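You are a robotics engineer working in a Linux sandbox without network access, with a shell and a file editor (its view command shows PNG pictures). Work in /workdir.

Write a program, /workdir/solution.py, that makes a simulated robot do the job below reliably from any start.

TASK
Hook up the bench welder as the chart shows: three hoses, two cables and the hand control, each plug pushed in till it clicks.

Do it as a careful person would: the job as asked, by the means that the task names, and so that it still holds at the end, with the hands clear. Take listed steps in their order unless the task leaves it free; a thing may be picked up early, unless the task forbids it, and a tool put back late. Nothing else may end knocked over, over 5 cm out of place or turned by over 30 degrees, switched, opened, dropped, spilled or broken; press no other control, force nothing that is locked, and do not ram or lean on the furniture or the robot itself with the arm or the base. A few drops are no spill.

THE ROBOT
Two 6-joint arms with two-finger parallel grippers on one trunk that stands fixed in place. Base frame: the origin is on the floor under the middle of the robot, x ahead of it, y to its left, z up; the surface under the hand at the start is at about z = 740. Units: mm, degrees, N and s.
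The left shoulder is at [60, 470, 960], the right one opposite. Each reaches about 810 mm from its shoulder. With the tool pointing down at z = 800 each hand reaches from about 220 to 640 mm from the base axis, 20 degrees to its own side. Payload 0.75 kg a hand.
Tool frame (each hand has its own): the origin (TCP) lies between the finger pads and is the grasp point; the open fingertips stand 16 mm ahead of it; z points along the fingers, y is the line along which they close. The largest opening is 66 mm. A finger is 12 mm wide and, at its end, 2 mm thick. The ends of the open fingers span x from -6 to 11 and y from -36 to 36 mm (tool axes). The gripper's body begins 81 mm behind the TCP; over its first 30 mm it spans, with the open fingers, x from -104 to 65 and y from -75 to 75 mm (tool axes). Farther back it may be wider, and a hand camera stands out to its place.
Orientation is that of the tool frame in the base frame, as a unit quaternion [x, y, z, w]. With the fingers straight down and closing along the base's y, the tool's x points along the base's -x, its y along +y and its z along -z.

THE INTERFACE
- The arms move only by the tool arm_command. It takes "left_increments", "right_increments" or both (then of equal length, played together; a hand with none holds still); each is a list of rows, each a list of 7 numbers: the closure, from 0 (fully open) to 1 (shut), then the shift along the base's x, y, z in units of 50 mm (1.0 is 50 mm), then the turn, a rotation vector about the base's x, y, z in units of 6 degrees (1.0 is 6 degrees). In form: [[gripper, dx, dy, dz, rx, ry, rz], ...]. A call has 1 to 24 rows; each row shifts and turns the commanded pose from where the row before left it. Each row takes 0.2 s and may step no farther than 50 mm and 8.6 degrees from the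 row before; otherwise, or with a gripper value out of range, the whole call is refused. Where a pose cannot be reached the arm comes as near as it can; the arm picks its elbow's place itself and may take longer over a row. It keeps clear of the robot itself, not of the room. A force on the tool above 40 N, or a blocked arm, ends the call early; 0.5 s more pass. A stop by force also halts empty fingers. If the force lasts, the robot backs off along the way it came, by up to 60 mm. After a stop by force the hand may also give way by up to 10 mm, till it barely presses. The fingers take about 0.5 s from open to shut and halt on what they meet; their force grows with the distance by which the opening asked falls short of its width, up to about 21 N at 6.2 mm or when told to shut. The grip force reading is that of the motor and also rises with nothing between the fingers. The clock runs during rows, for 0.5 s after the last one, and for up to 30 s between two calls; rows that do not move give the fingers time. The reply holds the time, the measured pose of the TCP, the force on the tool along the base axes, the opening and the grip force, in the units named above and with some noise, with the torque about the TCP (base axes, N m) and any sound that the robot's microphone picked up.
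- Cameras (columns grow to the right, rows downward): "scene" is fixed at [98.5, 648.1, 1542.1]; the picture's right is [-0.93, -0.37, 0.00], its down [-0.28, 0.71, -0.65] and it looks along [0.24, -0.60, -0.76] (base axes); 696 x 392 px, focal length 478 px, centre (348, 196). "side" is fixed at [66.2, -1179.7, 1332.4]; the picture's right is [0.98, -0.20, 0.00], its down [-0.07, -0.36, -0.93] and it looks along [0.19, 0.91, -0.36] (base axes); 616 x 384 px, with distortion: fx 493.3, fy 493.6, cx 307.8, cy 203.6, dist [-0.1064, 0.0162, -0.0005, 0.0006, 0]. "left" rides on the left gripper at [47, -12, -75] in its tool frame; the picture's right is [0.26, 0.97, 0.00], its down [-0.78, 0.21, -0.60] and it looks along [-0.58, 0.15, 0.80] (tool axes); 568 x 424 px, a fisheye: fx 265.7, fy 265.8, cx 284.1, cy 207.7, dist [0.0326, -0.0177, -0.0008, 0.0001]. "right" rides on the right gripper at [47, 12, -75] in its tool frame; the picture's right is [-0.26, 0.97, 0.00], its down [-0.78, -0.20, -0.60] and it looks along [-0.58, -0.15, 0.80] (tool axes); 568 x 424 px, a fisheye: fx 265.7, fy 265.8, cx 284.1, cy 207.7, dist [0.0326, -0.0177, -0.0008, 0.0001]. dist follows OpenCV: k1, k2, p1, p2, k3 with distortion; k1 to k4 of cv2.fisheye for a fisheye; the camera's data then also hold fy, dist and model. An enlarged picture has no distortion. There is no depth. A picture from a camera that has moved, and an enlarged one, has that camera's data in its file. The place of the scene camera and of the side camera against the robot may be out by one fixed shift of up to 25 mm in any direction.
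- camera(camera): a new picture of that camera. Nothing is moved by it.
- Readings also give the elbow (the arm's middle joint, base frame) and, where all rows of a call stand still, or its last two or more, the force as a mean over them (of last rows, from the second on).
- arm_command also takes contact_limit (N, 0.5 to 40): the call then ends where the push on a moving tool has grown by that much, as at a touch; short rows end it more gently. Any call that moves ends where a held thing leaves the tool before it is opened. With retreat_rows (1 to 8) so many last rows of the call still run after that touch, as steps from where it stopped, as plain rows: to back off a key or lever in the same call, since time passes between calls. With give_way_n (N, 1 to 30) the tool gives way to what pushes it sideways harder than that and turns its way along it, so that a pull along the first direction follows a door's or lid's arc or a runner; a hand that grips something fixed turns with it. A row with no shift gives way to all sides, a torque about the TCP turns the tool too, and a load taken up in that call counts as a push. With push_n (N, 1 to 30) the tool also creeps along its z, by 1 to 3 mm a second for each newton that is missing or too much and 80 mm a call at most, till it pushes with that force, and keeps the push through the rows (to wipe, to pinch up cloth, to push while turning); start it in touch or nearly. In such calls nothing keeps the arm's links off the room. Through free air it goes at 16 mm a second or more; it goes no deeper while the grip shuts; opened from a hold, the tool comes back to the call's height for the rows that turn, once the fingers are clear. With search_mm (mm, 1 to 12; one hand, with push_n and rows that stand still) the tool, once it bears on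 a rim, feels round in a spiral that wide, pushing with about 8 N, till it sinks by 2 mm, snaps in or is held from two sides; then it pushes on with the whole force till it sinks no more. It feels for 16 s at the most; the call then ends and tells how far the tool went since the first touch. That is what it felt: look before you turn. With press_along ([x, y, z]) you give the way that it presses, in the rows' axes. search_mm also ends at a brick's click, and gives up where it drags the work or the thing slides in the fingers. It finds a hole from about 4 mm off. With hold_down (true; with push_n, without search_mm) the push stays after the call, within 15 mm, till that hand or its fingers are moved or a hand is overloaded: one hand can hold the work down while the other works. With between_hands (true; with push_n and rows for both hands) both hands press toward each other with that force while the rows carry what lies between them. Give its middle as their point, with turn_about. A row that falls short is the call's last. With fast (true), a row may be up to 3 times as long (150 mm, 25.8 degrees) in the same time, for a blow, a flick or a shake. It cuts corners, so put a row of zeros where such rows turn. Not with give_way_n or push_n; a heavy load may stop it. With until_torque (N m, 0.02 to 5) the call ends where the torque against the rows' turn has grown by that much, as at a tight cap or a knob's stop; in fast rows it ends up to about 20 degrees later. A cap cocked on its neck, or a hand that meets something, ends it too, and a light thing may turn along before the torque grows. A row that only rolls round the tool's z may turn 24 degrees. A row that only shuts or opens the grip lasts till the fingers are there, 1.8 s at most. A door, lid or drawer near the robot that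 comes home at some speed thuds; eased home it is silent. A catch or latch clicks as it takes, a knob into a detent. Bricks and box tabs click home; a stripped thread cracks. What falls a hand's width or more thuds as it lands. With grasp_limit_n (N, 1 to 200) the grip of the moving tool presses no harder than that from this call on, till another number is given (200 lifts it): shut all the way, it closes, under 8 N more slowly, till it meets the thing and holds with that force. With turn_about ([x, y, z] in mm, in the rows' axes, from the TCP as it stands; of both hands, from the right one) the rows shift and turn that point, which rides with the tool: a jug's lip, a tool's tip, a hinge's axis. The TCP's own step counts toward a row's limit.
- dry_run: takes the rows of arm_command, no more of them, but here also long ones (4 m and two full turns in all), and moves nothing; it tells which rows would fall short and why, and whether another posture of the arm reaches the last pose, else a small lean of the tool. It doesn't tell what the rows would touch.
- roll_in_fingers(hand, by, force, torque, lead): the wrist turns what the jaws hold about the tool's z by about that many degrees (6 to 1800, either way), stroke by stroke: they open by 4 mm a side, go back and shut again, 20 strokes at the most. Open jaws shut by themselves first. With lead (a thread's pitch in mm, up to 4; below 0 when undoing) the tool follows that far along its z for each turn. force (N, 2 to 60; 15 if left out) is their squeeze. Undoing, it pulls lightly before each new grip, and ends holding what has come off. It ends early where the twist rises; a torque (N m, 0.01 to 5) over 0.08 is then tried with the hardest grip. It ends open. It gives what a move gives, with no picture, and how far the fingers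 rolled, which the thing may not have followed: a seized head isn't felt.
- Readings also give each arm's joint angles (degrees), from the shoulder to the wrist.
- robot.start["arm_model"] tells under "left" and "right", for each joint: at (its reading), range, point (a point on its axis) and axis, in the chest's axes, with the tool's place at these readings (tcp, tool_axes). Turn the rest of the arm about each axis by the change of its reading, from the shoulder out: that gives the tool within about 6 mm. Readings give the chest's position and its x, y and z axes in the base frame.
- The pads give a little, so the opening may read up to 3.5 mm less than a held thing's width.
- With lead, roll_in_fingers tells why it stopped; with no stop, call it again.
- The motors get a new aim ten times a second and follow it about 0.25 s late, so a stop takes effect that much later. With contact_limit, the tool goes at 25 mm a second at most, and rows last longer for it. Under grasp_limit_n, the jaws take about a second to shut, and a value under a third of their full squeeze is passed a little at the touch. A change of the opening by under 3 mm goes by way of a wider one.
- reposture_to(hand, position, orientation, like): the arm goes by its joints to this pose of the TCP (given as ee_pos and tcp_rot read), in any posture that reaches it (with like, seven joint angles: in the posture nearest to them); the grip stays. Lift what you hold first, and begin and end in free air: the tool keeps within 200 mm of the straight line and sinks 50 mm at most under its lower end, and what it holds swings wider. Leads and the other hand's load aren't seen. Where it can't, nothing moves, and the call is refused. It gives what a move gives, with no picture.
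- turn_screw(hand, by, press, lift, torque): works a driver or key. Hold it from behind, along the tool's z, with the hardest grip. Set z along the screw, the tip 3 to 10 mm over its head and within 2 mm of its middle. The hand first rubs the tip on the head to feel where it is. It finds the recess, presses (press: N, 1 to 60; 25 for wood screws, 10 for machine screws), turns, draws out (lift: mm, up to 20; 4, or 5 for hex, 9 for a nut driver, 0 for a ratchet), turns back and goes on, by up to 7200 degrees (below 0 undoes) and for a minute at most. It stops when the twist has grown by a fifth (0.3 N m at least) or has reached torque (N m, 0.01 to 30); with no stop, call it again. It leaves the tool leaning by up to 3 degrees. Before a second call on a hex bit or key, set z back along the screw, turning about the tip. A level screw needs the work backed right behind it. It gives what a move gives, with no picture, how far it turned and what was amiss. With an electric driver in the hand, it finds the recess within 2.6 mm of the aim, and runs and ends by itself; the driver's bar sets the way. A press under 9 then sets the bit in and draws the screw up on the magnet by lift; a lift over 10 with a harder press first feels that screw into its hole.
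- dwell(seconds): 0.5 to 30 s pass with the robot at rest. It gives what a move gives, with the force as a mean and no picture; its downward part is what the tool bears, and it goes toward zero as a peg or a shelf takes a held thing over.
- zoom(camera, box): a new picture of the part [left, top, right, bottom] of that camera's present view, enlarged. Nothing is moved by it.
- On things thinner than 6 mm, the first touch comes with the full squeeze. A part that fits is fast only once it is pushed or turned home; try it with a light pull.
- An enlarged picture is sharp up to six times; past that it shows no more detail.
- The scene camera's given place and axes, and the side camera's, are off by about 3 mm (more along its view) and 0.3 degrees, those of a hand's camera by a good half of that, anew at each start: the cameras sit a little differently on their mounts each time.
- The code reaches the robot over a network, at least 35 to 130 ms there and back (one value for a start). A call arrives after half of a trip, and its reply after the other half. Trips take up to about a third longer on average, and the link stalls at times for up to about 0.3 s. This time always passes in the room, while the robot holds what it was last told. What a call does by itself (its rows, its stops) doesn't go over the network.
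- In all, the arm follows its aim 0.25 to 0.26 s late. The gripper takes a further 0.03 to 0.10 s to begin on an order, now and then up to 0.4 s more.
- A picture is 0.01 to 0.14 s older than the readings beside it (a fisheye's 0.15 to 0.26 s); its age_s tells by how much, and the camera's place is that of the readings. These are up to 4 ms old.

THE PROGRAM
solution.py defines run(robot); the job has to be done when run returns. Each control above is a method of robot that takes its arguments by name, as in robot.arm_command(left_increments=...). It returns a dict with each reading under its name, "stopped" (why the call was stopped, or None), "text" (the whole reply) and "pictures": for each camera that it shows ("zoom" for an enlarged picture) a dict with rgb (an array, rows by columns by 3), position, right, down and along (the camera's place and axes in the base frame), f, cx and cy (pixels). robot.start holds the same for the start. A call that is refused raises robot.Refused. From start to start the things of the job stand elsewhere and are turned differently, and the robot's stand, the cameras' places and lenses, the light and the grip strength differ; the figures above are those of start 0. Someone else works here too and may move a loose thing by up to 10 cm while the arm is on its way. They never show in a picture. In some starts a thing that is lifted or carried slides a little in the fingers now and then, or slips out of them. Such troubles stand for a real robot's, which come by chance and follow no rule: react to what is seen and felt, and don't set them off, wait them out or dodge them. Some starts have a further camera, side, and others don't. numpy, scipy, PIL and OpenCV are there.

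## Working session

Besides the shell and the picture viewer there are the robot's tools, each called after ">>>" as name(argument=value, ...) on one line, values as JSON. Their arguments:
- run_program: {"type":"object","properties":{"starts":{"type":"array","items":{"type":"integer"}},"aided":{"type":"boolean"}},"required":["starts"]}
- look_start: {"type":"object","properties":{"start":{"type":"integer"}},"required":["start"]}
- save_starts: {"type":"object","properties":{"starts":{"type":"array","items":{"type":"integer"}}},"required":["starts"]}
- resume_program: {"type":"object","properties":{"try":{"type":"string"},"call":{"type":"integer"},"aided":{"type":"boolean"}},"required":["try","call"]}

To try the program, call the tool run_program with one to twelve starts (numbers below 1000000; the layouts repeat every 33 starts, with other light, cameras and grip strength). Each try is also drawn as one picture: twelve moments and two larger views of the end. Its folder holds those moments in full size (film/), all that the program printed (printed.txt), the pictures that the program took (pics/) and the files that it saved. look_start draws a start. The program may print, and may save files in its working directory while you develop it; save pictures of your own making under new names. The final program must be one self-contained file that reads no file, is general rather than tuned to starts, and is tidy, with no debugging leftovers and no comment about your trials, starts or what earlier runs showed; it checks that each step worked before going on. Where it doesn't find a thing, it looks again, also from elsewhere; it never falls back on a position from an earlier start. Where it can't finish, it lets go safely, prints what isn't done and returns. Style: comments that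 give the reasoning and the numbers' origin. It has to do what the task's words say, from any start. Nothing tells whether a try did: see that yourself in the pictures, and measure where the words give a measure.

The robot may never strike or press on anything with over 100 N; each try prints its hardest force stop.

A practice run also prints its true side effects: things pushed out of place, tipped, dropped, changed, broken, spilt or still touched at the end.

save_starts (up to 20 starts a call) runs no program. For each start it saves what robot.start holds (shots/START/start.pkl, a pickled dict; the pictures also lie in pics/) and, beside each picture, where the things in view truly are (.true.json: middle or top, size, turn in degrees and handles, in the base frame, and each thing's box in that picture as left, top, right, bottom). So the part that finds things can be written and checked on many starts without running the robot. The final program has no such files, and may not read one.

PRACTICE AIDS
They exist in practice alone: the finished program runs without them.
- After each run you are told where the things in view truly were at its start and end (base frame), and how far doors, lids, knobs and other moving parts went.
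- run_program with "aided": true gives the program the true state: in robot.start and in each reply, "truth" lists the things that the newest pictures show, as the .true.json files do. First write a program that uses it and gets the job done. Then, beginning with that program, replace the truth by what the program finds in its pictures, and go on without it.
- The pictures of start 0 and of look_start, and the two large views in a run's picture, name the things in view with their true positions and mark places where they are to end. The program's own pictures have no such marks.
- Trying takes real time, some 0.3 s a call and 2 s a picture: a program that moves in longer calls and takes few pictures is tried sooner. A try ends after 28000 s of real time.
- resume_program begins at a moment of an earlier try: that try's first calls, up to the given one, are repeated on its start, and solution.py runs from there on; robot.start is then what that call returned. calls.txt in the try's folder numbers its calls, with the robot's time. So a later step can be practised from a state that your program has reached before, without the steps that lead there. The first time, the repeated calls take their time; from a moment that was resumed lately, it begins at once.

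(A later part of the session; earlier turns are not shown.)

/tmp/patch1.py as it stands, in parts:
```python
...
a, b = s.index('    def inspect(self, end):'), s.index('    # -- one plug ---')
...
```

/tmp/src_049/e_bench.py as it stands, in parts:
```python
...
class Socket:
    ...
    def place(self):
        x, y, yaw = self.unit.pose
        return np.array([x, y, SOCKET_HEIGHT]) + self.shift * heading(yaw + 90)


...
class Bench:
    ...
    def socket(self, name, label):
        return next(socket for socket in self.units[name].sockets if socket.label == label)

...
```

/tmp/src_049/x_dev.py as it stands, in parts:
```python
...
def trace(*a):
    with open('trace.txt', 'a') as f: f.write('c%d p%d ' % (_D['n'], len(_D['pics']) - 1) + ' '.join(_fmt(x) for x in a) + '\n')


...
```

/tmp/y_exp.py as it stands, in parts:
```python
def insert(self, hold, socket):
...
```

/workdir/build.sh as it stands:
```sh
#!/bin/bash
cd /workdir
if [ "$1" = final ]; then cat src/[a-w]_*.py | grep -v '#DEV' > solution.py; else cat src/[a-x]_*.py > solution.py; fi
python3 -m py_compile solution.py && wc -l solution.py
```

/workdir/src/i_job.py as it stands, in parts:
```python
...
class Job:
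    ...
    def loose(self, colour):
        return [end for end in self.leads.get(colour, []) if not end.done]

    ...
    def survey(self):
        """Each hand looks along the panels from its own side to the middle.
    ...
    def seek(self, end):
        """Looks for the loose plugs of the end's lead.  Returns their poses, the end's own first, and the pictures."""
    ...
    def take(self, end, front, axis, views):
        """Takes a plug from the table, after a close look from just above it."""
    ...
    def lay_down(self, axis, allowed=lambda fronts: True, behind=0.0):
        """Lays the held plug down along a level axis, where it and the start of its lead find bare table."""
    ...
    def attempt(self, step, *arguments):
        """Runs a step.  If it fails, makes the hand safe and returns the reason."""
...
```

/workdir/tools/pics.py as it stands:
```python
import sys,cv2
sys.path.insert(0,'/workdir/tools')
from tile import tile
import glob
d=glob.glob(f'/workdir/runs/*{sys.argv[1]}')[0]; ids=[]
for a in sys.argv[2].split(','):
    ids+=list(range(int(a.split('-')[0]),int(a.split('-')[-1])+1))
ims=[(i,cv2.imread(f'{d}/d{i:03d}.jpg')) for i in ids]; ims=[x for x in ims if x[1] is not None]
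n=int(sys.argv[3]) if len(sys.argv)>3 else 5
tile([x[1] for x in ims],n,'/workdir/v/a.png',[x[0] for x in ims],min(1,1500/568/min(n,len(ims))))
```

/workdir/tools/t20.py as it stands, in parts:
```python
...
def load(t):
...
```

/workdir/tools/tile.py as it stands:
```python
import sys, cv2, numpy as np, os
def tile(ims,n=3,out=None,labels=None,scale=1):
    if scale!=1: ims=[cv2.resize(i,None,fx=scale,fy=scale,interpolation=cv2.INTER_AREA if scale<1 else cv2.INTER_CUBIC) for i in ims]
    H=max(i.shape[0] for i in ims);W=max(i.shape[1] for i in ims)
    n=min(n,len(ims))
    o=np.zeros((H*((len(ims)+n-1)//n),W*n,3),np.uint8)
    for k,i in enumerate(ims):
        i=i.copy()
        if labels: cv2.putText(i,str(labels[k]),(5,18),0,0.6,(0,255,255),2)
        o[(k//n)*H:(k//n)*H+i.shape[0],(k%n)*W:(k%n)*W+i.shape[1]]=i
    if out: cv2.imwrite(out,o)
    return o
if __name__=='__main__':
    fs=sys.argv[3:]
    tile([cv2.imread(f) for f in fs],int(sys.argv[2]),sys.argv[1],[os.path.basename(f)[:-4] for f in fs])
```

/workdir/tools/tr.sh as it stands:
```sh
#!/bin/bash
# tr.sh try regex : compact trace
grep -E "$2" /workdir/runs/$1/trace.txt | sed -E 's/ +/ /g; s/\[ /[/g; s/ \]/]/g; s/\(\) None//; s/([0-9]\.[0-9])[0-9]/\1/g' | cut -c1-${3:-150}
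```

```bash
cd /workdir; for s in 707 740 509 575 773; do echo "--- $s"; tools/tr.sh 049_start$s 'SETBACK|SIDESTEP|OVER|ROLL|DRAWN|=====|close |lay down|EVENT.*(pop|thud|stopped|force|outside)' 110 | grep -vE 'blue|red|yellow|grey' ; done; python3 tools/pics.py 050_start476 12,13,14,18,19,20,21,25,26,27,39,41 4
```

```text
--- 707
c150 p33 ===== green GAS try 0 [513.6 -20.4 795.]
c159 p36 close green [381.1 -15.5 745.1] -18.1 -5.5 support 0.8
c184 p39 ===== green GAS try 0 [512.1 -133.1 795.]
c193 p43 close green [338.0 -144.6 746.5] -69.8 -2.3 support 0.5
c193 p43 SIDESTEP [0.9 0.3 0.]
c218 p46 ===== black POWER try 0 [514.2 39.5 795.]
c228 p49 close black [496.1 44.8 748.3] 7.8 -0.0 support 0.7
c263 p54 ===== black MINUS try 0 [511.5 -191.1 795.]
c269 p56 close black [492.2 -238.3 748.9] 7.9 -0.3 support 0.6
--- 740
c150 p33 ===== green GAS try 0 [514.5 -20.5 795.]
c159 p36 close green [381.9 -15.7 745.3] -18.5 -5.6 support 0.7
c183 p39 ===== green GAS try 0 [513.0 -133.2 795.]
c192 p43 close green [336.7 -147.4 747.3] -69.7 -5.8 support 0.5
c192 p43 SIDESTEP [0.9 0.3 0.]
c216 p46 ===== black POWER try 0 [515.2 39.4 795.]
c226 p49 close black [498.0 43.0 747.6] 9.3 -0.8 support 0.6
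c250 p52 ===== black MINUS try 0 [512.4 -191.2 795.]
c256 p54 close black [494.4 -237.7 748.2] 7.3 -0.5 support 0.5
--- 509
c150 p33 ===== green GAS try 0 [513.5 -21.1 795.]
c159 p36 close green [381.2 -15.8 745.3] -17.8 -5.5 support 0.7
c183 p39 ===== green GAS try 0 [512.1 -133.8 795.]
c192 p43 close green [338.3 -143.5 746.4] -70.0 -1.8 support 0.5
c192 p43 SIDESTEP [0.9 0.3 0.]
c216 p46 ===== black POWER try 0 [514.2 38.8 795.]
c222 p48 plan 48.7 right 0 0 ROLL -16
c225 p49 close black [498.1 59.7 747.7] 45.5 -0.8 support 0.7
c247 p52 ===== black MINUS try 0 [511.5 -191.8 795.]
c252 p54 close black [492.1 -237.4 749.1] 10.9 -0.2 support 0.7
--- 575
c152 p33 ===== green GAS try 0 [512.8 -16.4 795.]
c161 p36 close green [379.2 -14. 745.2] -17.9 -5.5 support 0.8
c186 p39 ===== green GAS try 0 [512.4 -129.2 795.]
c195 p43 close green [331.5 -142.3 746.3] -68.9 -7.0 support 0.5
c195 p43 SIDESTEP [0.9 0.3 0.]
c204 p44 SETBACK the plug lies badly in the fingers
c206 p44 lay down [331.5 -142.3 746.3] [421.8 -42.5 747.3] [321.1 323.3 328.7]
c211 p44 ===== green GAS try 1 [512.4 -129.2 795.]
c219 p47 close green [355.0 -156.2 745.6] -67.2 -0.3 support 0.7
c219 p47 SIDESTEP [0.9 0.3 0.]
c243 p50 ===== black POWER try 0 [512.9 43.5 795.]
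c249 p52 plan 106.6 left -16 0 ROLL -24
c253 p53 close black [499.4 51.6 749.5] 51.8 -6.1 support 0.6
c260 p54 SETBACK the plug lies badly in the fingers
c262 p54 lay down [499.4 51.6 749.5] [454.4 41.7 750.8] [47. 49.0 55.1]
c267 p54 ===== black MINUS try 0 [512.3 -187.2 795.]
c278 p57 close black [494.4 -222.2 748.2] 18.5 -0.1 support 0.6
c301 p60 ===== black POWER try 1 [512.9 43.5 795.]
c306 p62 plan 58.1 left 0 3 ROLL -24
c309 p63 close black [501.6 82.7 748.9] 56.1 -0.0 support 0.6
c313 p63 DRAWN OUT
--- 773
c149 p33 ===== green GAS try 0 [513.3 -20.9 795.]
c158 p36 close green [380.4 -15.3 745.6] -17.9 -5.9 support 0.7
c183 p39 ===== green GAS try 0 [511.8 -133.6 795.]
c192 p43 close green [331.7 -141.7 746.8] -70.7 -4.9 support 0.6
c192 p43 SIDESTEP [0.9 0.3 0.]
c201 p44 SETBACK the plug lies badly in the fingers
c203 p44 lay down [331.7 -141.7 746.8] [377.7 -62.3 747.3] [286.4 301.7 318.6]
c208 p44 ===== green GAS try 1 [511.8 -133.6 795.]
c216 p47 close green [350.7 -116.4 746.5] -55.5 -1.0 support 0.7
c239 p50 ===== black POWER try 0 [514.0 39.0 795.]
c245 p52 plan 115.2 left -16 0 ROLL -24
c249 p53 close black [500.4 41.2 749.2] 48.9 -14.3 support 0.7
c253 p53 SETBACK the fingers do not hold the plug
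c256 p53 ===== black MINUS try 0 [511.0 -191.6 795.]
c267 p56 close black [492.4 -224.7 749.4] 16.1 -0.5 support 0.7
c290 p59 ===== black POWER try 1 [514.0 39.0 795.]
c321 p72 close black [499.3 23.7 748.9] 39.3 -22.1 support 0.6
c327 p72 lay down [499.3 23.7 748.9] [447.9 40.7 750.8] [54.9 65.9 68.2]
c328 p72 EVENT None stopped in row 3 (right hand): the force on the tool passed its limit at 40 N (the reading
c328 p72 SETBACK the arm was stopped
c330 p72 EVENT None stopped in row 6 (right hand): the force on the tool passed its limit at 40 N (the reading
c330 p72 SETBACK in recovery the arm was stopped
c335 p72 ===== black POWER try 2 [514.0 39.0 795.]
c364 p84 SETBACK the plug was not found
c364 p84 ===== black POWER try 3 [514.0 39.0 795.]
c392 p96 SETBACK the plug was not found
c502 p122 ===== black POWER try 4 [514.0 39.0 795.]
c532 p135 close black [502.8 -4.4 754.0] 40.0 -10.0 support 0.1
c532 p135 SETBACK the plug is no longer where it lay
c535 p135 ===== black POWER try 5 [514.0 39.0 795.]
c563 p147 SETBACK the plug was not found
c563 p147 ===== black POWER try 6 [514.0 39.0 795.]
c591 p159 SETBACK the plug was not found
c614 p170 ===== black POWER try 7 [514.0 39.0 795.]
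c644 p183 close black [491.7 -26.0 750.7] 1.2 -30.8 support 0.4
c649 p183 DRAWN OUT
c652 p183 EVENT None stopped in row 4 (right hand): the force on the tool passed its limit at 40 N (the readin
c652 p183 SETBACK the arm was stopped
c654 p183 EVENT None stopped in row 7 (right hand): the force on the tool passed its limit at 40 N (the readin
c654 p183 SETBACK in recovery the arm was stopped
c659 p183 ===== black POWER try 8 [514.0 39.0 795.]
c668 p186 close black [456.6 -79.5 748.3] -26.8 -13.3 support 0.6
```

View /workdir/v/a.png

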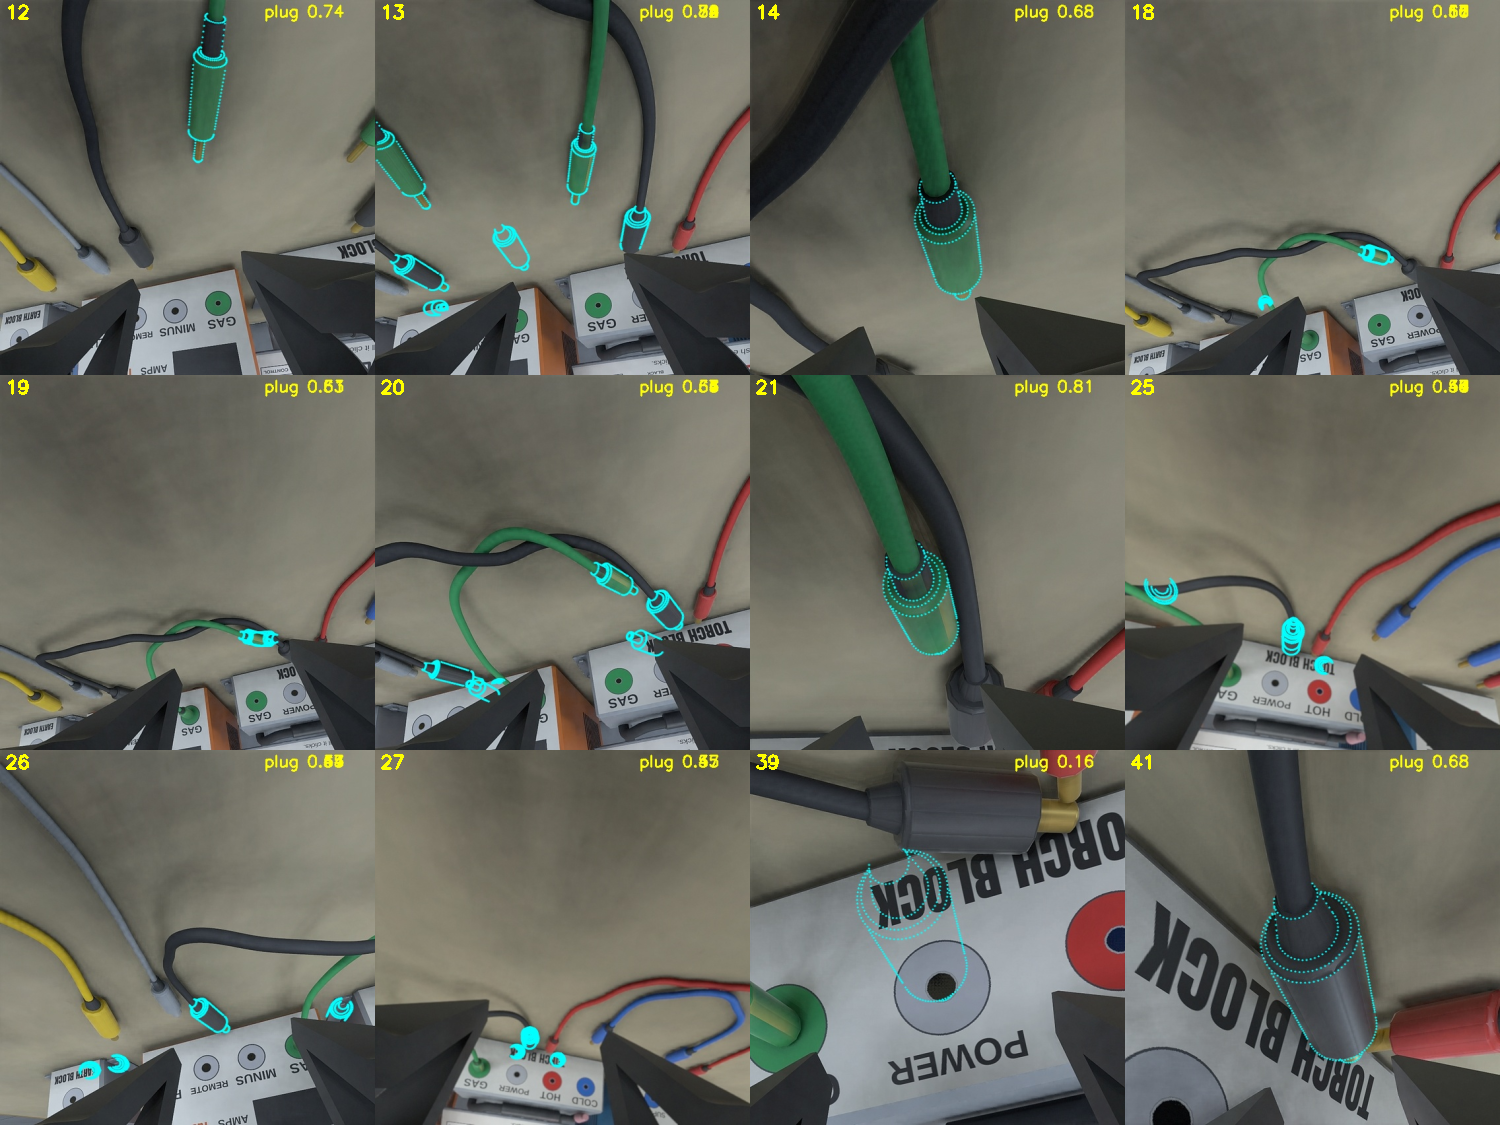

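```bash
cd /workdir; for s in 707 740 509 575 773 476; do echo "--- $s"; tools/tr.sh 049_start$s ' p4[34] ' 150 | grep -vE 'enter|push|ring|plug green|=====' | head -12; done
python3 - <<'E'
import sys,cv2
sys.path.insert(0,'/workdir/tools')
from tile import tile
ims=[];lab=[]
for s in (707,575,773,476):
    for i in (42,43,44):
        ims.append(cv2.imread(f'/workdir/runs/049_start{s}/d{i:03d}.jpg')); lab.append(f'{s}-{i}')
order=[0,3,6,9,1,4,7,10,2,5,8,11]
tile([ims[k] for k in order],4,'/workdir/v/a.png',[lab[k] for k in order],0.66)
E
```

```text
--- 707
c193 p43 close green [338.0 -144.6 746.5] -69.8 -2.3 support 0.5
c193 p43 SIDESTEP [0.9 0.3 0.]
c194 p43 down 18 [2.2 -1.6 18.5]
c195 p43 down 7.5 [1.5 -1.0 8.5]
c196 p43 down 7.5 [2.2 -2.1 7.5]
c197 p43 down -1.5 [1.8 -0.8 -0.3]
c197 p43 touch [1.8 -0.8 -0.3] [-4.9 -11. 5.1]
c199 p43 shut [2.2 -0.9 0.1] [-2.6 -4.2 0.6] 13.7 [20.1 -0. -13.1]
c200 p43 depth 7.1
c202 p44 fits [19.2 1.0 -13.2] [57.2 0.8 3.0] 0.7 [19.3 1.0 -13.2] [57.2 0.8 3.] 0.7
--- 740
c192 p43 close green [336.7 -147.4 747.3] -69.7 -5.8 support 0.5
c192 p43 SIDESTEP [0.9 0.3 0.]
c193 p43 down 18 [1.6 -1.7 17.0]
c194 p43 down 7.5 [1.7 -0.0 8.1]
c195 p43 down 7.5 [1.3 -0.5 7.4]
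c196 p43 down -1.5 [1.0 0.5 0.0]
c196 p43 touch [1.0 0.5 0.0] [-4.5 -9.9 6.]
c198 p43 shut [1.1 0.3 0.5] [0.1 1.3 -0.1] 13.1 [22.2 -0. -13.8]
c199 p43 depth 6.9
c201 p44 fits [23.2 1.7 -14.3] [57.0 0.9 4.9] 0.7 [23.5 1.6 -14.4] [57.0 0.8 4.9] 0.7
--- 509
c192 p43 close green [338.3 -143.5 746.4] -70.0 -1.8 support 0.5
c192 p43 SIDESTEP [0.9 0.3 0.]
c193 p43 down 18 [0.6 -0.3 16.4]
c194 p43 down 7.5 [1.0 0.3 8.1]
c195 p43 down 7.5 [0.3 0.0 7.7]
c196 p43 down -1.5 [0.6 1.2 1.1]
c196 p43 touch [0.6 1.2 1.1] [-5.8 -11.7 8.1]
c198 p43 shut [0.8 1.7 1.3] [3.7 8.1 0.0] 13.6 [23.1 -0. -14.0]
c199 p43 depth 6.1
c201 p44 fits [18.4 1.4 -11.4] [56.7 -0.1 7.7] 0.7 [18.3 1.4 -11.3] [56.7 -0.1 7.7] 0.7
--- 575
c195 p43 close green [331.5 -142.3 746.3] -68.9 -7.0 support 0.5
c195 p43 SIDESTEP [0.9 0.3 0.]
c196 p43 down 18 [0.3 -1.5 17.]
c197 p43 down 7.5 [-0.1 -0.0 8.8]
c198 p43 down 7.5 [-2.0 0.1 7.6]
c199 p43 down -1.5 [-0.9 0.7 2.7]
c199 p43 touch [-0.9 0.7 2.7] [-8.7 -14.2 12.6]
c201 p43 shut [-1.2 0.6 3.7] [2.7 5.7 0.2] 13.7 [23.7 -0. -17.2]
c202 p43 depth 3.7
c204 p44 fits [24.5 0.2 -14.2] [56.2 -2.2 10.6] 0.5 [26.0 0.7 -12.0] [54.9 -0.6 16.0] 0.7
c204 p44 SETBACK the plug lies badly in the fingers
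c206 p44 lay down [331.5 -142.3 746.3] [421.8 -42.5 747.3] [321.1 323.3 328.7]
--- 773
c192 p43 close green [331.7 -141.7 746.8] -70.7 -4.9 support 0.6
c192 p43 SIDESTEP [0.9 0.3 0.]
c193 p43 down 18 [0.8 0.3 17.4]
c194 p43 down 7.5 [0.8 0.0 8.2]
c195 p43 down 7.5 [0.3 -1.3 7.8]
c196 p43 down -1.5 [1.1 0.5 0.9]
c196 p43 touch [1.1 0.5 0.9] [-3.4 -7.2 5.4]
c198 p43 shut [1.3 0.6 1.3] [-1.7 -3.2 -0.0] 13.6 [22.3 -0. -14.5]
c199 p43 depth 6.0
c201 p44 fits [21.5 1.1 -11.1] [56.2 0.7 11.0] 0.7 [22.1 0.8 -11.6] [56.3 0.3 10.6] 0.7
c201 p44 SETBACK the plug lies badly in the fingers
c203 p44 lay down [331.7 -141.7 746.8] [377.7 -62.3 747.3] [286.4 301.7 318.6]
--- 476
c193 p43 close green [332.8 -143.6 745.5] -71.3 -6.2 support 0.5
c194 p43 down 18 [1.9 -1.0 17.2]
c195 p43 down 7.5 [-0.2 1.6 8.8]
c196 p43 down -1.5 [-0.7 -0.9 -2.2]
c196 p43 touch [-0.7 -0.9 -2.2] [-4.7 -9.2 4.4]
c198 p43 shut [-0.4 -1.0 -2.0] [3.1 6.1 -0.3] 13.6 [21.3 0. -11.4]
c199 p43 depth 9.3
c201 p44 fits [22.7 0.1 -11.2] [57.2 -1.2 0.0] 0.3 [25.3 0.3 -10.3] [57.1 0.6 4.7] 0.3
c201 p44 SETBACK the plug lies badly in the fingers
c203 p44 lay down [332.8 -143.6 745.5] [408.5 -44.1 747.3] [327.3 336.4 336.7]
```

View /workdir/v/a.png

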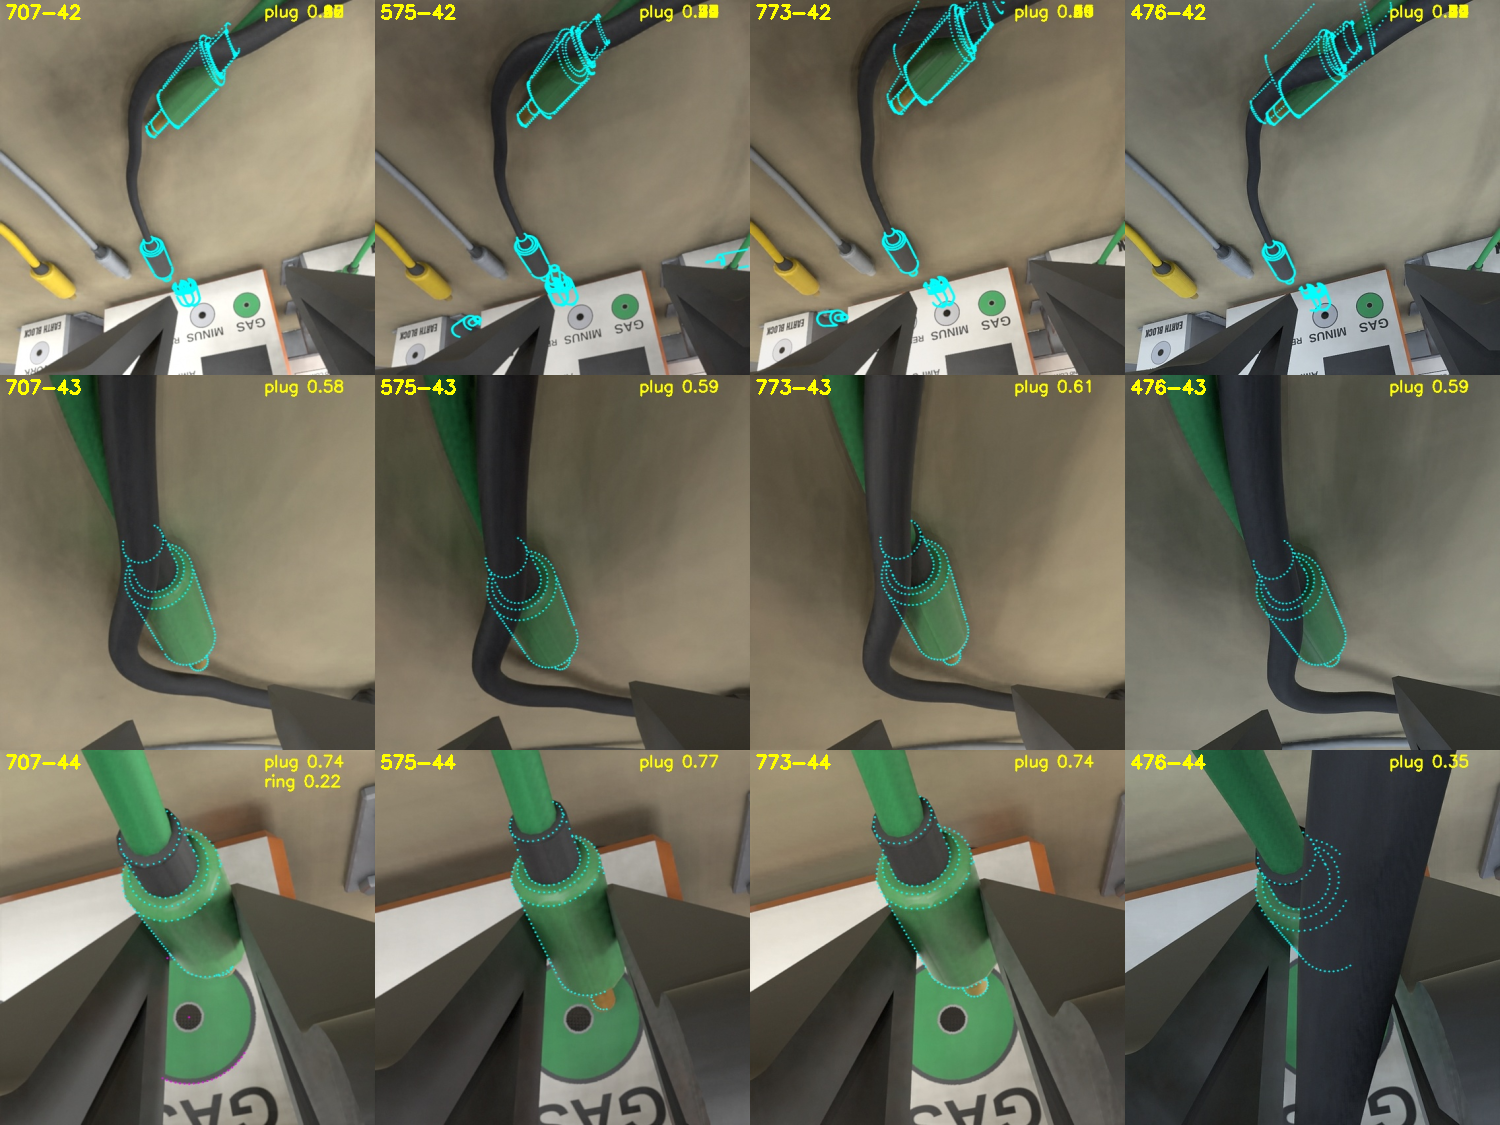

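```bash
cd /workdir; cat > src/x_resume.py <<'E'

_pick=Job.pick
def _pick2(self,end):
    if end.colour=='green' and end.tries==0 and len(self.loose('green'))==2:
        plugs,views=self.seek(end)
        other=self.loose('green')[1]
        self.take(other,*plugs[1],views)
        self.lay_down(other.socket.inward,lambda fronts: (fronts[:,0]>plugs[1][0][0]+70)&(np.abs(fronts[:,1]-other.socket.place[1])<12))
    return _pick(self,end)
Job.pick=_pick2
_init=Job.__init__
def _init2(self,robot):
    _init(self,robot)
    for c in ('blue','red','yellow','grey'): del self.leads[c]
Job.__init__=_init2
def _run2(self):
    self.survey()
    for colour in self.leads:
        while any(end.tries < 2 for end in self.loose(colour)):
            end = min(self.loose(colour), key=lambda end: end.tries)
            self.attempt(self.connect, end); end.tries += 1
    print([(e.done,e.tries) for l in self.leads.values() for e in l])
Job.run=_run2
E
./build.sh
```

```text
1732 solution.py
```

>>> run_program(starts=[476,773,509,575])

```text
start 476: the program ran to its end; ended at 619 s after 202 calls; force stops 0; side effects: none; picture: runs/051_start476/film.png
truly, at the start (base frame, mm): blue hose middle [345.0, 208.0, 746.0]; blue plug middle [431.0, 267.0, 748.0], turned -93.0 degrees; blue plug middle [419.0, 141.0, 748.0], turned -91.0 degrees; red hose middle [358.0, 208.0, 744.0]; red plug middle [471.0, 339.0, 748.0], turned -85.0 degrees; red plug middle [484.0, 89.0, 748.0], turned -89.0 degrees; green hose middle [285.0, -37.0, 747.0]; green plug middle [376.0, -7.0, 748.0], turned -108.0 degrees; green plug middle [342.0, -113.0, 747.0], turned -107.0 degrees; black cable middle [330.0, -72.0, 747.0]; black plug middle [455.0, 34.0, 751.0],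 turned -95.0 degrees; black plug middle [438.0, -197.0, 751.0], turned -95.0 degrees; yellow cable middle [339.0, -355.0, 745.0]; yellow plug middle [441.0, -322.0, 751.0], turned -112.0 degrees; yellow plug middle [389.0, -450.0, 751.0], turned -112.0 degrees; grey lead middle [319.0, -266.0, 745.0]
truly, at the end (base frame, mm): blue hose middle [345.0, 208.0, 746.0]; blue plug middle [431.0, 267.0, 748.0], turned -93.0 degrees; blue plug middle [419.0, 141.0, 748.0], turned -91.0 degrees; red hose middle [358.0, 208.0, 744.0]; red plug middle [471.0, 339.0, 748.0], turned -85.0 degrees; red plug middle [484.0, 92.0, 748.0], turned -87.0 degrees; green hose middle [430.0, -69.0, 789.0]; green plug middle [508.0, -15.0, 795.0], turned -90.0 degrees; green plug middle [508.0, -128.0, 795.0], turned -90.0 degrees; black cable middle [402.0, -90.0, 792.0]; black plug middle [503.0, 45.0, 795.0], turned -90.0 degrees; black plug middle [503.0, -187.0, 795.0], turned -89.0 degrees; yellow cable middle [339.0, -355.0, 745.0]; yellow plug middle [441.0, -322.0, 751.0], turned -112.0 degrees; yellow plug middle [389.0, -450.0, 751.0], turned -112.0 degrees; grey lead middle [319.0, -266.0, 745.0]
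[(True, 1), (True, 1), (True, 1), (True, 1)]

start 773: the program ran to its end; ended at 616 s after 205 calls; force stops 0; side effects: none; picture: runs/051_start773/film.png
truly, at the start (base frame, mm): blue hose middle [345.0, 208.0, 746.0]; blue plug middle [431.0, 267.0, 748.0], turned -93.0 degrees; blue plug middle [419.0, 141.0, 748.0], turned -91.0 degrees; red hose middle [358.0, 208.0, 744.0]; red plug middle [470.0, 339.0, 748.0], turned -85.0 degrees; red plug middle [484.0, 89.0, 748.0], turned -89.0 degrees; green hose middle [285.0, -37.0, 747.0]; green plug middle [376.0, -7.0, 748.0], turned -108.0 degrees; green plug middle [342.0, -113.0, 747.0], turned -107.0 degrees; black cable middle [330.0, -72.0, 747.0]; black plug middle [455.0, 34.0, 751.0], turned -95.0 degrees; black plug middle [438.0, -197.0, 751.0], turned -95.0 degrees; yellow cable middle [339.0, -355.0, 745.0]; yellow plug middle [441.0, -322.0, 751.0], turned -112.0 degrees; yellow plug middle [389.0, -450.0, 751.0], turned -112.0 degrees; grey lead middle [319.0, -266.0, 745.0]
truly, at the end (base frame, mm): blue hose middle [345.0, 208.0, 746.0]; blue plug middle [431.0, 267.0, 748.0], turned -93.0 degrees; blue plug middle [419.0, 141.0, 748.0], turned -91.0 degrees; red hose middle [359.0, 209.0, 744.0]; red plug middle [470.0, 340.0, 748.0], turned -85.0 degrees; red plug middle [485.0, 95.0, 748.0], turned -86.0 degrees; green hose middle [430.0, -70.0, 790.0]; green plug middle [508.0, -16.0, 795.0], turned -89.0 degrees; green plug middle [508.0, -128.0, 795.0], turned -90.0 degrees; black cable middle [402.0, -90.0, 793.0]; black plug middle [503.0, 45.0, 795.0], turned -91.0 degrees; black plug middle [503.0, -187.0, 795.0], turned -89.0 degrees; yellow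 cable middle [339.0, -355.0, 745.0]; yellow plug middle [441.0, -322.0, 751.0], turned -112.0 degrees; yellow plug middle [389.0, -450.0, 751.0], turned -112.0 degrees; grey lead middle [319.0, -266.0, 745.0]
[(True, 1), (True, 1), (True, 1), (True, 1)]

start 509: the program ran to its end; ended at 861 s after 217 calls; force stops 0; side effects: none; picture: runs/051_start509/film.png
truly, at the start (base frame, mm): blue hose middle [345.0, 208.0, 746.0]; blue plug middle [431.0, 267.0, 748.0], turned -93.0 degrees; blue plug middle [419.0, 141.0, 748.0], turned -91.0 degrees; red hose middle [358.0, 208.0, 744.0]; red plug middle [470.0, 339.0, 748.0], turned -85.0 degrees; red plug middle [484.0, 89.0, 748.0], turned -89.0 degrees; green hose middle [285.0, -37.0, 747.0]; green plug middle [376.0, -7.0, 748.0], turned -108.0 degrees; green plug middle [342.0, -113.0, 747.0], turned -107.0 degrees; black cable middle [330.0, -72.0, 747.0]; black plug middle [455.0, 34.0, 751.0], turned -95.0 degrees; black plug middle [438.0, -197.0, 751.0], turned -95.0 degrees; yellow cable middle [339.0, -355.0, 745.0]; yellow plug middle [441.0, -322.0, 751.0], turned -112.0 degrees; yellow plug middle [389.0, -450.0, 751.0], turned -112.0 degrees; grey lead middle [319.0, -266.0, 745.0]
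truly, at the end (base frame, mm): blue hose middle [345.0, 208.0, 744.0]; blue plug middle [431.0, 267.0, 748.0], turned -94.0 degrees; blue plug middle [419.0, 141.0, 748.0], turned -91.0 degrees; red hose middle [358.0, 213.0, 744.0]; red plug middle [470.0, 339.0, 748.0], turned -85.0 degrees; red plug middle [481.0, 135.0, 748.0], turned -64.0 degrees; green hose middle [431.0, -67.0, 782.0]; green plug middle [508.0, -15.0, 795.0], turned -90.0 degrees; green plug middle [507.0, -128.0, 794.0], turned -91.0 degrees; black cable middle [425.0, -74.0, 774.0]; black plug middle [505.0, 122.0, 751.0], turned -14.0 degrees; black plug middle [503.0, -187.0, 795.0], turned -89.0 degrees; yellow cable middle [339.0, -355.0, 745.0]; yellow plug middle [441.0, -322.0, 751.0], turned -112.0 degrees; yellow plug middle [389.0, -450.0, 751.0], turned -112.0 degrees; grey lead middle [319.0, -266.0, 745.0]
[(True, 1), (True, 1), (False, 2), (True, 1)]

start 575: the program ran to its end; ended at 401 s after 175 calls; force stops 0; side effects: none; picture: runs/051_start575/film.png
truly, at the start (base frame, mm): blue hose middle [345.0, 208.0, 746.0]; blue plug middle [431.0, 267.0, 748.0], turned -93.0 degrees; blue plug middle [419.0, 141.0, 748.0], turned -91.0 degrees; red hose middle [358.0, 208.0, 744.0]; red plug middle [470.0, 339.0, 748.0], turned -85.0 degrees; red plug middle [484.0, 89.0, 748.0], turned -89.0 degrees; green hose middle [285.0, -37.0, 747.0]; green plug middle [376.0, -7.0, 748.0], turned -108.0 degrees; green plug middle [342.0, -113.0, 747.0], turned -107.0 degrees; black cable middle [330.0, -72.0, 747.0]; black plug middle [455.0, 34.0, 751.0], turned -95.0 degrees; black plug middle [438.0, -197.0, 751.0], turned -95.0 degrees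; yellow cable middle [339.0, -355.0, 745.0]; yellow plug middle [441.0, -322.0, 751.0], turned -112.0 degrees; yellow plug middle [389.0, -450.0, 751.0], turned -112.0 degrees; grey lead middle [319.0, -266.0, 745.0]
truly, at the end (base frame, mm): blue hose middle [345.0, 208.0, 746.0]; blue plug middle [431.0, 267.0, 748.0], turned -93.0 degrees; blue plug middle [419.0, 141.0, 748.0], turned -91.0 degrees; red hose middle [358.0, 208.0, 744.0]; red plug middle [470.0, 339.0, 748.0], turned -85.0 degrees; red plug middle [484.0, 89.0, 748.0], turned -89.0 degrees; green hose middle [430.0, -69.0, 790.0]; green plug middle [508.0, -15.0, 795.0], turned -89.0 degrees; green plug middle [508.0, -128.0, 795.0], turned -90.0 degrees; black cable middle [401.0, -92.0, 791.0]; black plug middle [503.0, 45.0, 795.0], turned -90.0 degrees; black plug middle [503.0, -187.0, 795.0], turned -89.0 degrees; yellow cable middle [339.0, -355.0, 745.0]; yellow plug middle [441.0, -322.0, 751.0], turned -112.0 degrees; yellow plug middle [389.0, -450.0, 751.0], turned -112.0 degrees; grey lead middle [320.0, -268.0, 745.0]
[(True, 1), (True, 1), (True, 1), (True, 1)]
```

```bash
cd /workdir; for s in 476 773 509 575; do echo "--- $s"; tools/tr.sh 051_start$s 'SETBACK|SIDESTEP|OVER|ROLL|DRAWN|=====|close |lay down|EVENT.*(pop|thud|stopped|force|outside)' 110; done
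```

```text
--- 476
c29 p11 ===== green GAS try 0 [512.9 -19.4 795.]
c35 p13 close green [345.7 -120.6 745.5] -17.8 0.0 support 0.8
c41 p13 lay down [345.7 -120.6 745.5] [420.7 -121.3 747.3] [104.3 111.1 113.0]
c52 p15 close green [367.8 1.0 745.1] 18.6 -7.1 support 0.8
c52 p15 SIDESTEP [0.3 -0.9 -0.]
c76 p18 ===== green GAS try 0 [511.6 -132.0 795.]
c81 p20 close green [379.6 -153.1 745.9] -53.5 -0.0 support 0.7
c81 p20 SIDESTEP [0.8 0.5 0.]
c105 p23 ===== black POWER try 0 [513.4 40.5 795.]
c140 p36 close black [495.6 55.3 748.6] 0.1 -0.5 support 0.7
c164 p39 ===== black MINUS try 0 [511.1 -190.0 795.]
c178 p45 close black [494.1 -211.4 748.1] 31.9 -19.3 support 0.6
--- 773
c29 p11 ===== green GAS try 0 [513.4 -21.7 795.]
c35 p13 close green [344.9 -121.2 746.2] -17.6 -0.6 support 0.7
c41 p13 lay down [344.9 -121.2 746.2] [419.6 -142.2 747.3] [126.7 127.7 133.7]
c52 p15 close green [368.9 -8.6 745.0] 22.5 -7.1 support 0.8
c52 p15 SIDESTEP [0.3 -0.9 -0.]
c76 p18 ===== green GAS try 0 [511.7 -134.3 795.]
c81 p20 close green [387.4 -148.9 746.9] -44.8 -1.1 support 0.7
c104 p23 ===== black POWER try 0 [514.2 38.3 795.]
c129 p32 close black [496.2 55.7 748.3] -0.1 -0.0 support 0.7
c153 p35 ===== black MINUS try 0 [510.9 -192.3 795.]
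c181 p47 close black [493.4 -222.8 749.7] 25.3 -20.1 support 0.5
--- 509
c29 p11 ===== green GAS try 0 [513.7 -21.1 795.]
c35 p13 close green [344.8 -120.7 746.5] -17.8 -0.7 support 0.8
c41 p13 lay down [344.8 -120.7 746.5] [419.7 -131.5 747.3] [127.1 127.7 128.6]
c52 p15 close green [371.0 -3.7 745.8] 20.1 -7.1 support 0.7
c52 p15 SIDESTEP [0.3 -0.9 -0.]
c76 p18 ===== green GAS try 0 [512.3 -133.8 795.]
c81 p20 close green [384.1 -148.9 746.2] -48.1 -1.2 support 0.7
c104 p23 ===== black POWER try 0 [514.4 38.8 795.]
c135 p35 SETBACK the plug was not found
c135 p35 ===== black MINUS try 0 [511.6 -191.8 795.]
c166 p48 close black [494.9 -213.8 748.5] 19.1 -19.5 support 0.7
c189 p51 ===== black POWER try 1 [514.4 38.8 795.]
c217 p63 SETBACK the plug lies out of reach
--- 575
c29 p11 ===== green GAS try 0 [512.9 -16.9 795.]
c35 p13 close green [344.8 -119.9 745.0] -17.3 -0.3 support 0.8
c41 p13 lay down [344.8 -119.9 745.0] [419.8 -130.2 747.3] [111.4 111.7 112.0]
c52 p15 close green [366.7 -1.1 745.3] 21.4 -6.4 support 0.7
c52 p15 SIDESTEP [0.3 -0.9 -0.]
c76 p18 ===== green GAS try 0 [512.4 -129.6 795.]
c81 p20 close green [382.4 -151.1 745.0] -50.1 -0.5 support 0.7
c81 p20 SIDESTEP [0.7 0.6 0.]
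c105 p23 ===== black POWER try 0 [513.0 43.0 795.]
c122 p29 close black [493.9 56.7 748.5] 1.1 -0.1 support 0.6
c146 p32 ===== black MINUS try 0 [512.2 -187.6 795.]
c152 p34 close black [494.7 -216.6 748.6] 24.5 -5.1 support 0.6
```

```bash
cd /workdir; tools/tr.sh 051_start509 ' p(2[4-9]|3[0-5]) ' 140 | grep -E 'plug black' | awk '$6+0>-1' | grep -E '\[4[6-9]|\[5' | head -40; python3 tools/pics.py 051_start509 24-35 4
```

```text
c108 p24 plug black 13 [480.1 53.8 757.7] 1.2 -3.3 score 0.7 support 0.4 merit -0.4 lead aslant
c108 p24 plug black 26 [464.6 55.2 742.7] 8.2 -29.8 score 0.8 support 0.4 merit -0.2 lead 
c108 p24 plug black 26 [528.8 104.8 749.2] 11.7 -24.7 score 0.7 support 0.5 merit -0.3 lead 
c111 p25 plug black 0 [501.6 -206.9 749.2] 35.0 -7.7 score 0.8 support 0.3 merit -0.2 lead aslant
c111 p25 plug black 13 [497.3 -213.5 746.9] 20.1 -20.1 score 0.9 support 0.5 merit -0.1 lead aslant
c111 p25 plug black 13 [460.6 -157.5 754.9] -84.2 -13.0 score 0.7 support 0.1 merit -0.7 aslant
c111 p25 plug black 26 [511.2 -371.9 759.5] -36.3 -23.8 score 0.9 support 0.6 merit -0.0 lead 
c111 p25 plug black 26 [490.2 -221.1 747.6] 4.6 -27.2 score 0.9 support 0.4 merit -0.2 lead aslant
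c111 p25 plug black 26 [519.0 -75.0 754.2] 20.4 -28.8 score 0.8 support 0.5 merit -0.1 lead 
c114 p26 plug black 13 [485.0 56.8 744.7] 4.4 -14.3 score 0.9 support 0.4 merit -0.2 lead 
c114 p26 plug black 26 [520.3 95.0 753.7] 12.7 -23.5 score 0.6 support 0.5 merit -0.3 
c116 p27 plug black 13 [482.0 54.1 756.2] 1.2 -4.0 score 0.7 support 0.4 merit -0.4 lead aslant
c118 p28 plug black 13 [525.1 206.7 753.1] 10.3 -17.4 score 0.6 support 0.3 merit -0.6 lead 
c118 p28 plug black 26 [514.7 201.2 760.] 3.6 -20.1 score 0.8 support 0.3 merit -0.4 lead 
c120 p29 plug black 13 [478.3 59. 751.8] -11.6 -16.4 score 0.7 support 0.4 merit -0.5 aslant
c120 p29 plug black 26 [517.7 211.3 756.4] 29.6 -25.3 score 0.6 support 0.3 merit -0.7 aslant
c123 p30 plug black 13 [475.3 58.1 748.6] 20.0 -15.2 score 0.9 support 0.4 merit -0.2 
c123 p30 plug black 13 [505.2 -201.7 743.8] -71.7 -18.0 score 0.6 support 0.2 merit -0.6 lead aslant
c123 p30 plug black 13 [492.4 -64.9 751.0] 178.3 -11.5 score 0.6 support 0.3 merit -0.6 aslant
c123 p30 plug black 13 [473.4 -66.7 747.7] -6.1 -25.7 score 0.6 support 0.4 merit -0.5 
c123 p30 plug black 26 [507.5 -140.1 767.6] -15.3 -20.0 score 0.9 support 0.3 merit -0.3 
c123 p30 plug black 26 [513.5 -65.9 753.0] -1.0 -25.1 score 0.8 support 0.4 merit -0.2 lead 
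c125 p31 plug black 0 [491.6 -203.4 755.0] 58.7 1.8 score 1.0 support 0.3 merit -0.1 lead aslant
c125 p31 plug black 0 [499.8 56.4 746.4] 0.2 0.3 score 0.8 support 0.5 merit -0.0 aslant
c125 p31 plug black 13 [497.7 -205.8 751.0] 33.6 -11.6 score 1.0 support 0.3 merit -0.2 lead aslant
c125 p31 plug black 13 [495.5 54.8 746.6] 12.4 -9.5 score 0.9 support 0.3 merit -0.3 aslant
c125 p31 plug black 13 [508.5 -351.9 748.4] 129.6 -13.1 score 0.7 support 0.2 merit -0.5 lead aslant
c125 p31 plug black 26 [515.2 52.2 753.8] 29.9 -27.8 score 1.1 support 0.4 merit -0.0 lead 
c125 p31 plug black 26 [461.3 -345.1 742.6] 164.7 -24.3 score 0.8 support 0.2 merit -0.5 lead aslant
c130 p33 plug black 26 [504.8 108.1 760.1] -33.0 -26.0 score 0.6 support 0.5 merit -0.4 
c133 p34 plug black 0 [473.1 -242.0 755.1] -127.6 11.3 score 0.9 support 0.3 merit -0.1 lead aslant
c133 p34 plug black 13 [484.3 -227.6 750.5] -3.7 -24.9 score 1.0 support 0.4 merit -0.0 lead 
c133 p34 plug black 13 [500.8 -164.3 748.9] 45.1 -13.8 score 0.6 support 0.2 merit -0.6 lead aslant
c133 p34 plug black 26 [482.1 -239.6 751.3] -25.3 -22.8 score 1.1 support 0.3 merit -0.1 lead aslant
c133 p34 plug black 26 [492.4 -178.7 751.8] -7.3 -25.1 score 0.8 support 0.2 merit -0.5 lead 
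c135 p35 plug black 0 [501.7 -205.7 748.8] 37.0 -6.0 score 0.8 support 0.3 merit -0.2 lead aslant
c135 p35 plug black 13 [495.5 -212.9 747.5] 20.2 -20.0 score 0.8 support 0.5 merit -0.2 lead aslant
c135 p35 plug black 13 [462.4 -77.1 760.1] 78.9 -7.2 score 0.6 support 0.2 merit -0.6 aslant
c135 p35 plug black 26 [487.7 -220.1 748.4] 6.1 -27.6 score 0.9 support 0.4 merit -0.2 lead aslant
c135 p35 plug black 26 [510.2 -383.8 753.3] -38.9 -29.8 score 0.9 support 0.5 merit -0.1 lead 
```

View /workdir/v/a.png

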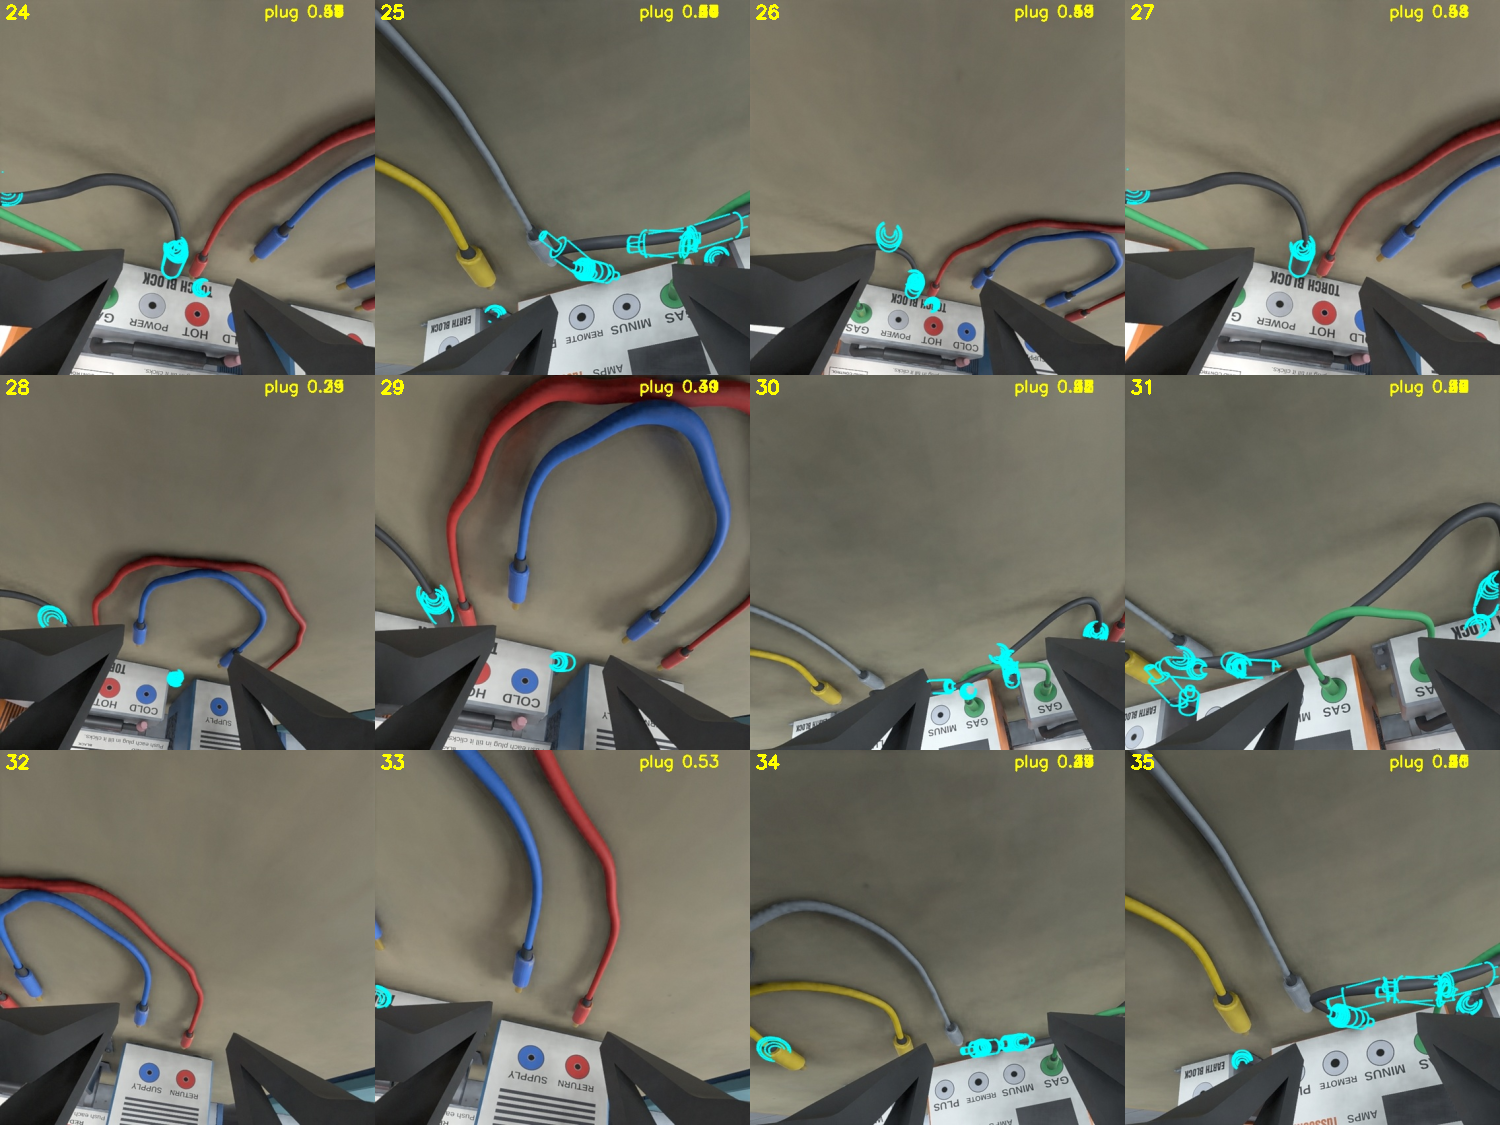

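```bash
cd /workdir; python3 - <<'E'
import glob,re,collections
seen=collections.defaultdict(set)
for f in sorted(glob.glob('runs/0[34]*/trace.txt')):
    s=int(f.split('start')[1].split('/')[0].split('_')[0]); cur=None;n=0
    for l in open(f):
        if '=====' in l: cur=' '.join(l.split()[3:7]); 
        if 'neighbour' in l and 'covered' in l and 'try 0' in cur and ('covered True' in l or 'on top True' in l):
            seen[s%33].add(cur[:-6]+':'+('top' if 'on top True' in l else '')+('cov' if 'covered True' in l else ''))
for k in sorted(seen): print(k,sorted(seen[k]))
E
python3 - <<'E'
import json,numpy as np,cv2
# all layouts from above, by truth
ims=[]
col={'blue':(255,80,0),'red':(0,0,255),'green':(0,160,0),'black':(0,0,0),'yellow':(0,200,220),'grey':(150,150,150)}
import glob
for s in range(33):
    d=json.load(open(f'/workdir/shots/{s}/pics/000_scene.true.json'))
    print(s,[ (t['name'].split()[0],t['top_z']) for t in d['things'] if 'corners' in t],end='\n') if s<0 else None
E
python3 tools/pics.py 049_start476 34,35,36,40,41,42 3
```

```text
13 ['green GAS:top']
14 ['green GAS:cov']
16 ['green GAS:cov']
19 ['blue SUPPLY:top']
20 ['green GAS:cov', 'green GAS:topcov']
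24 ['blue SUPPLY:cov', 'green GAS:top']
```

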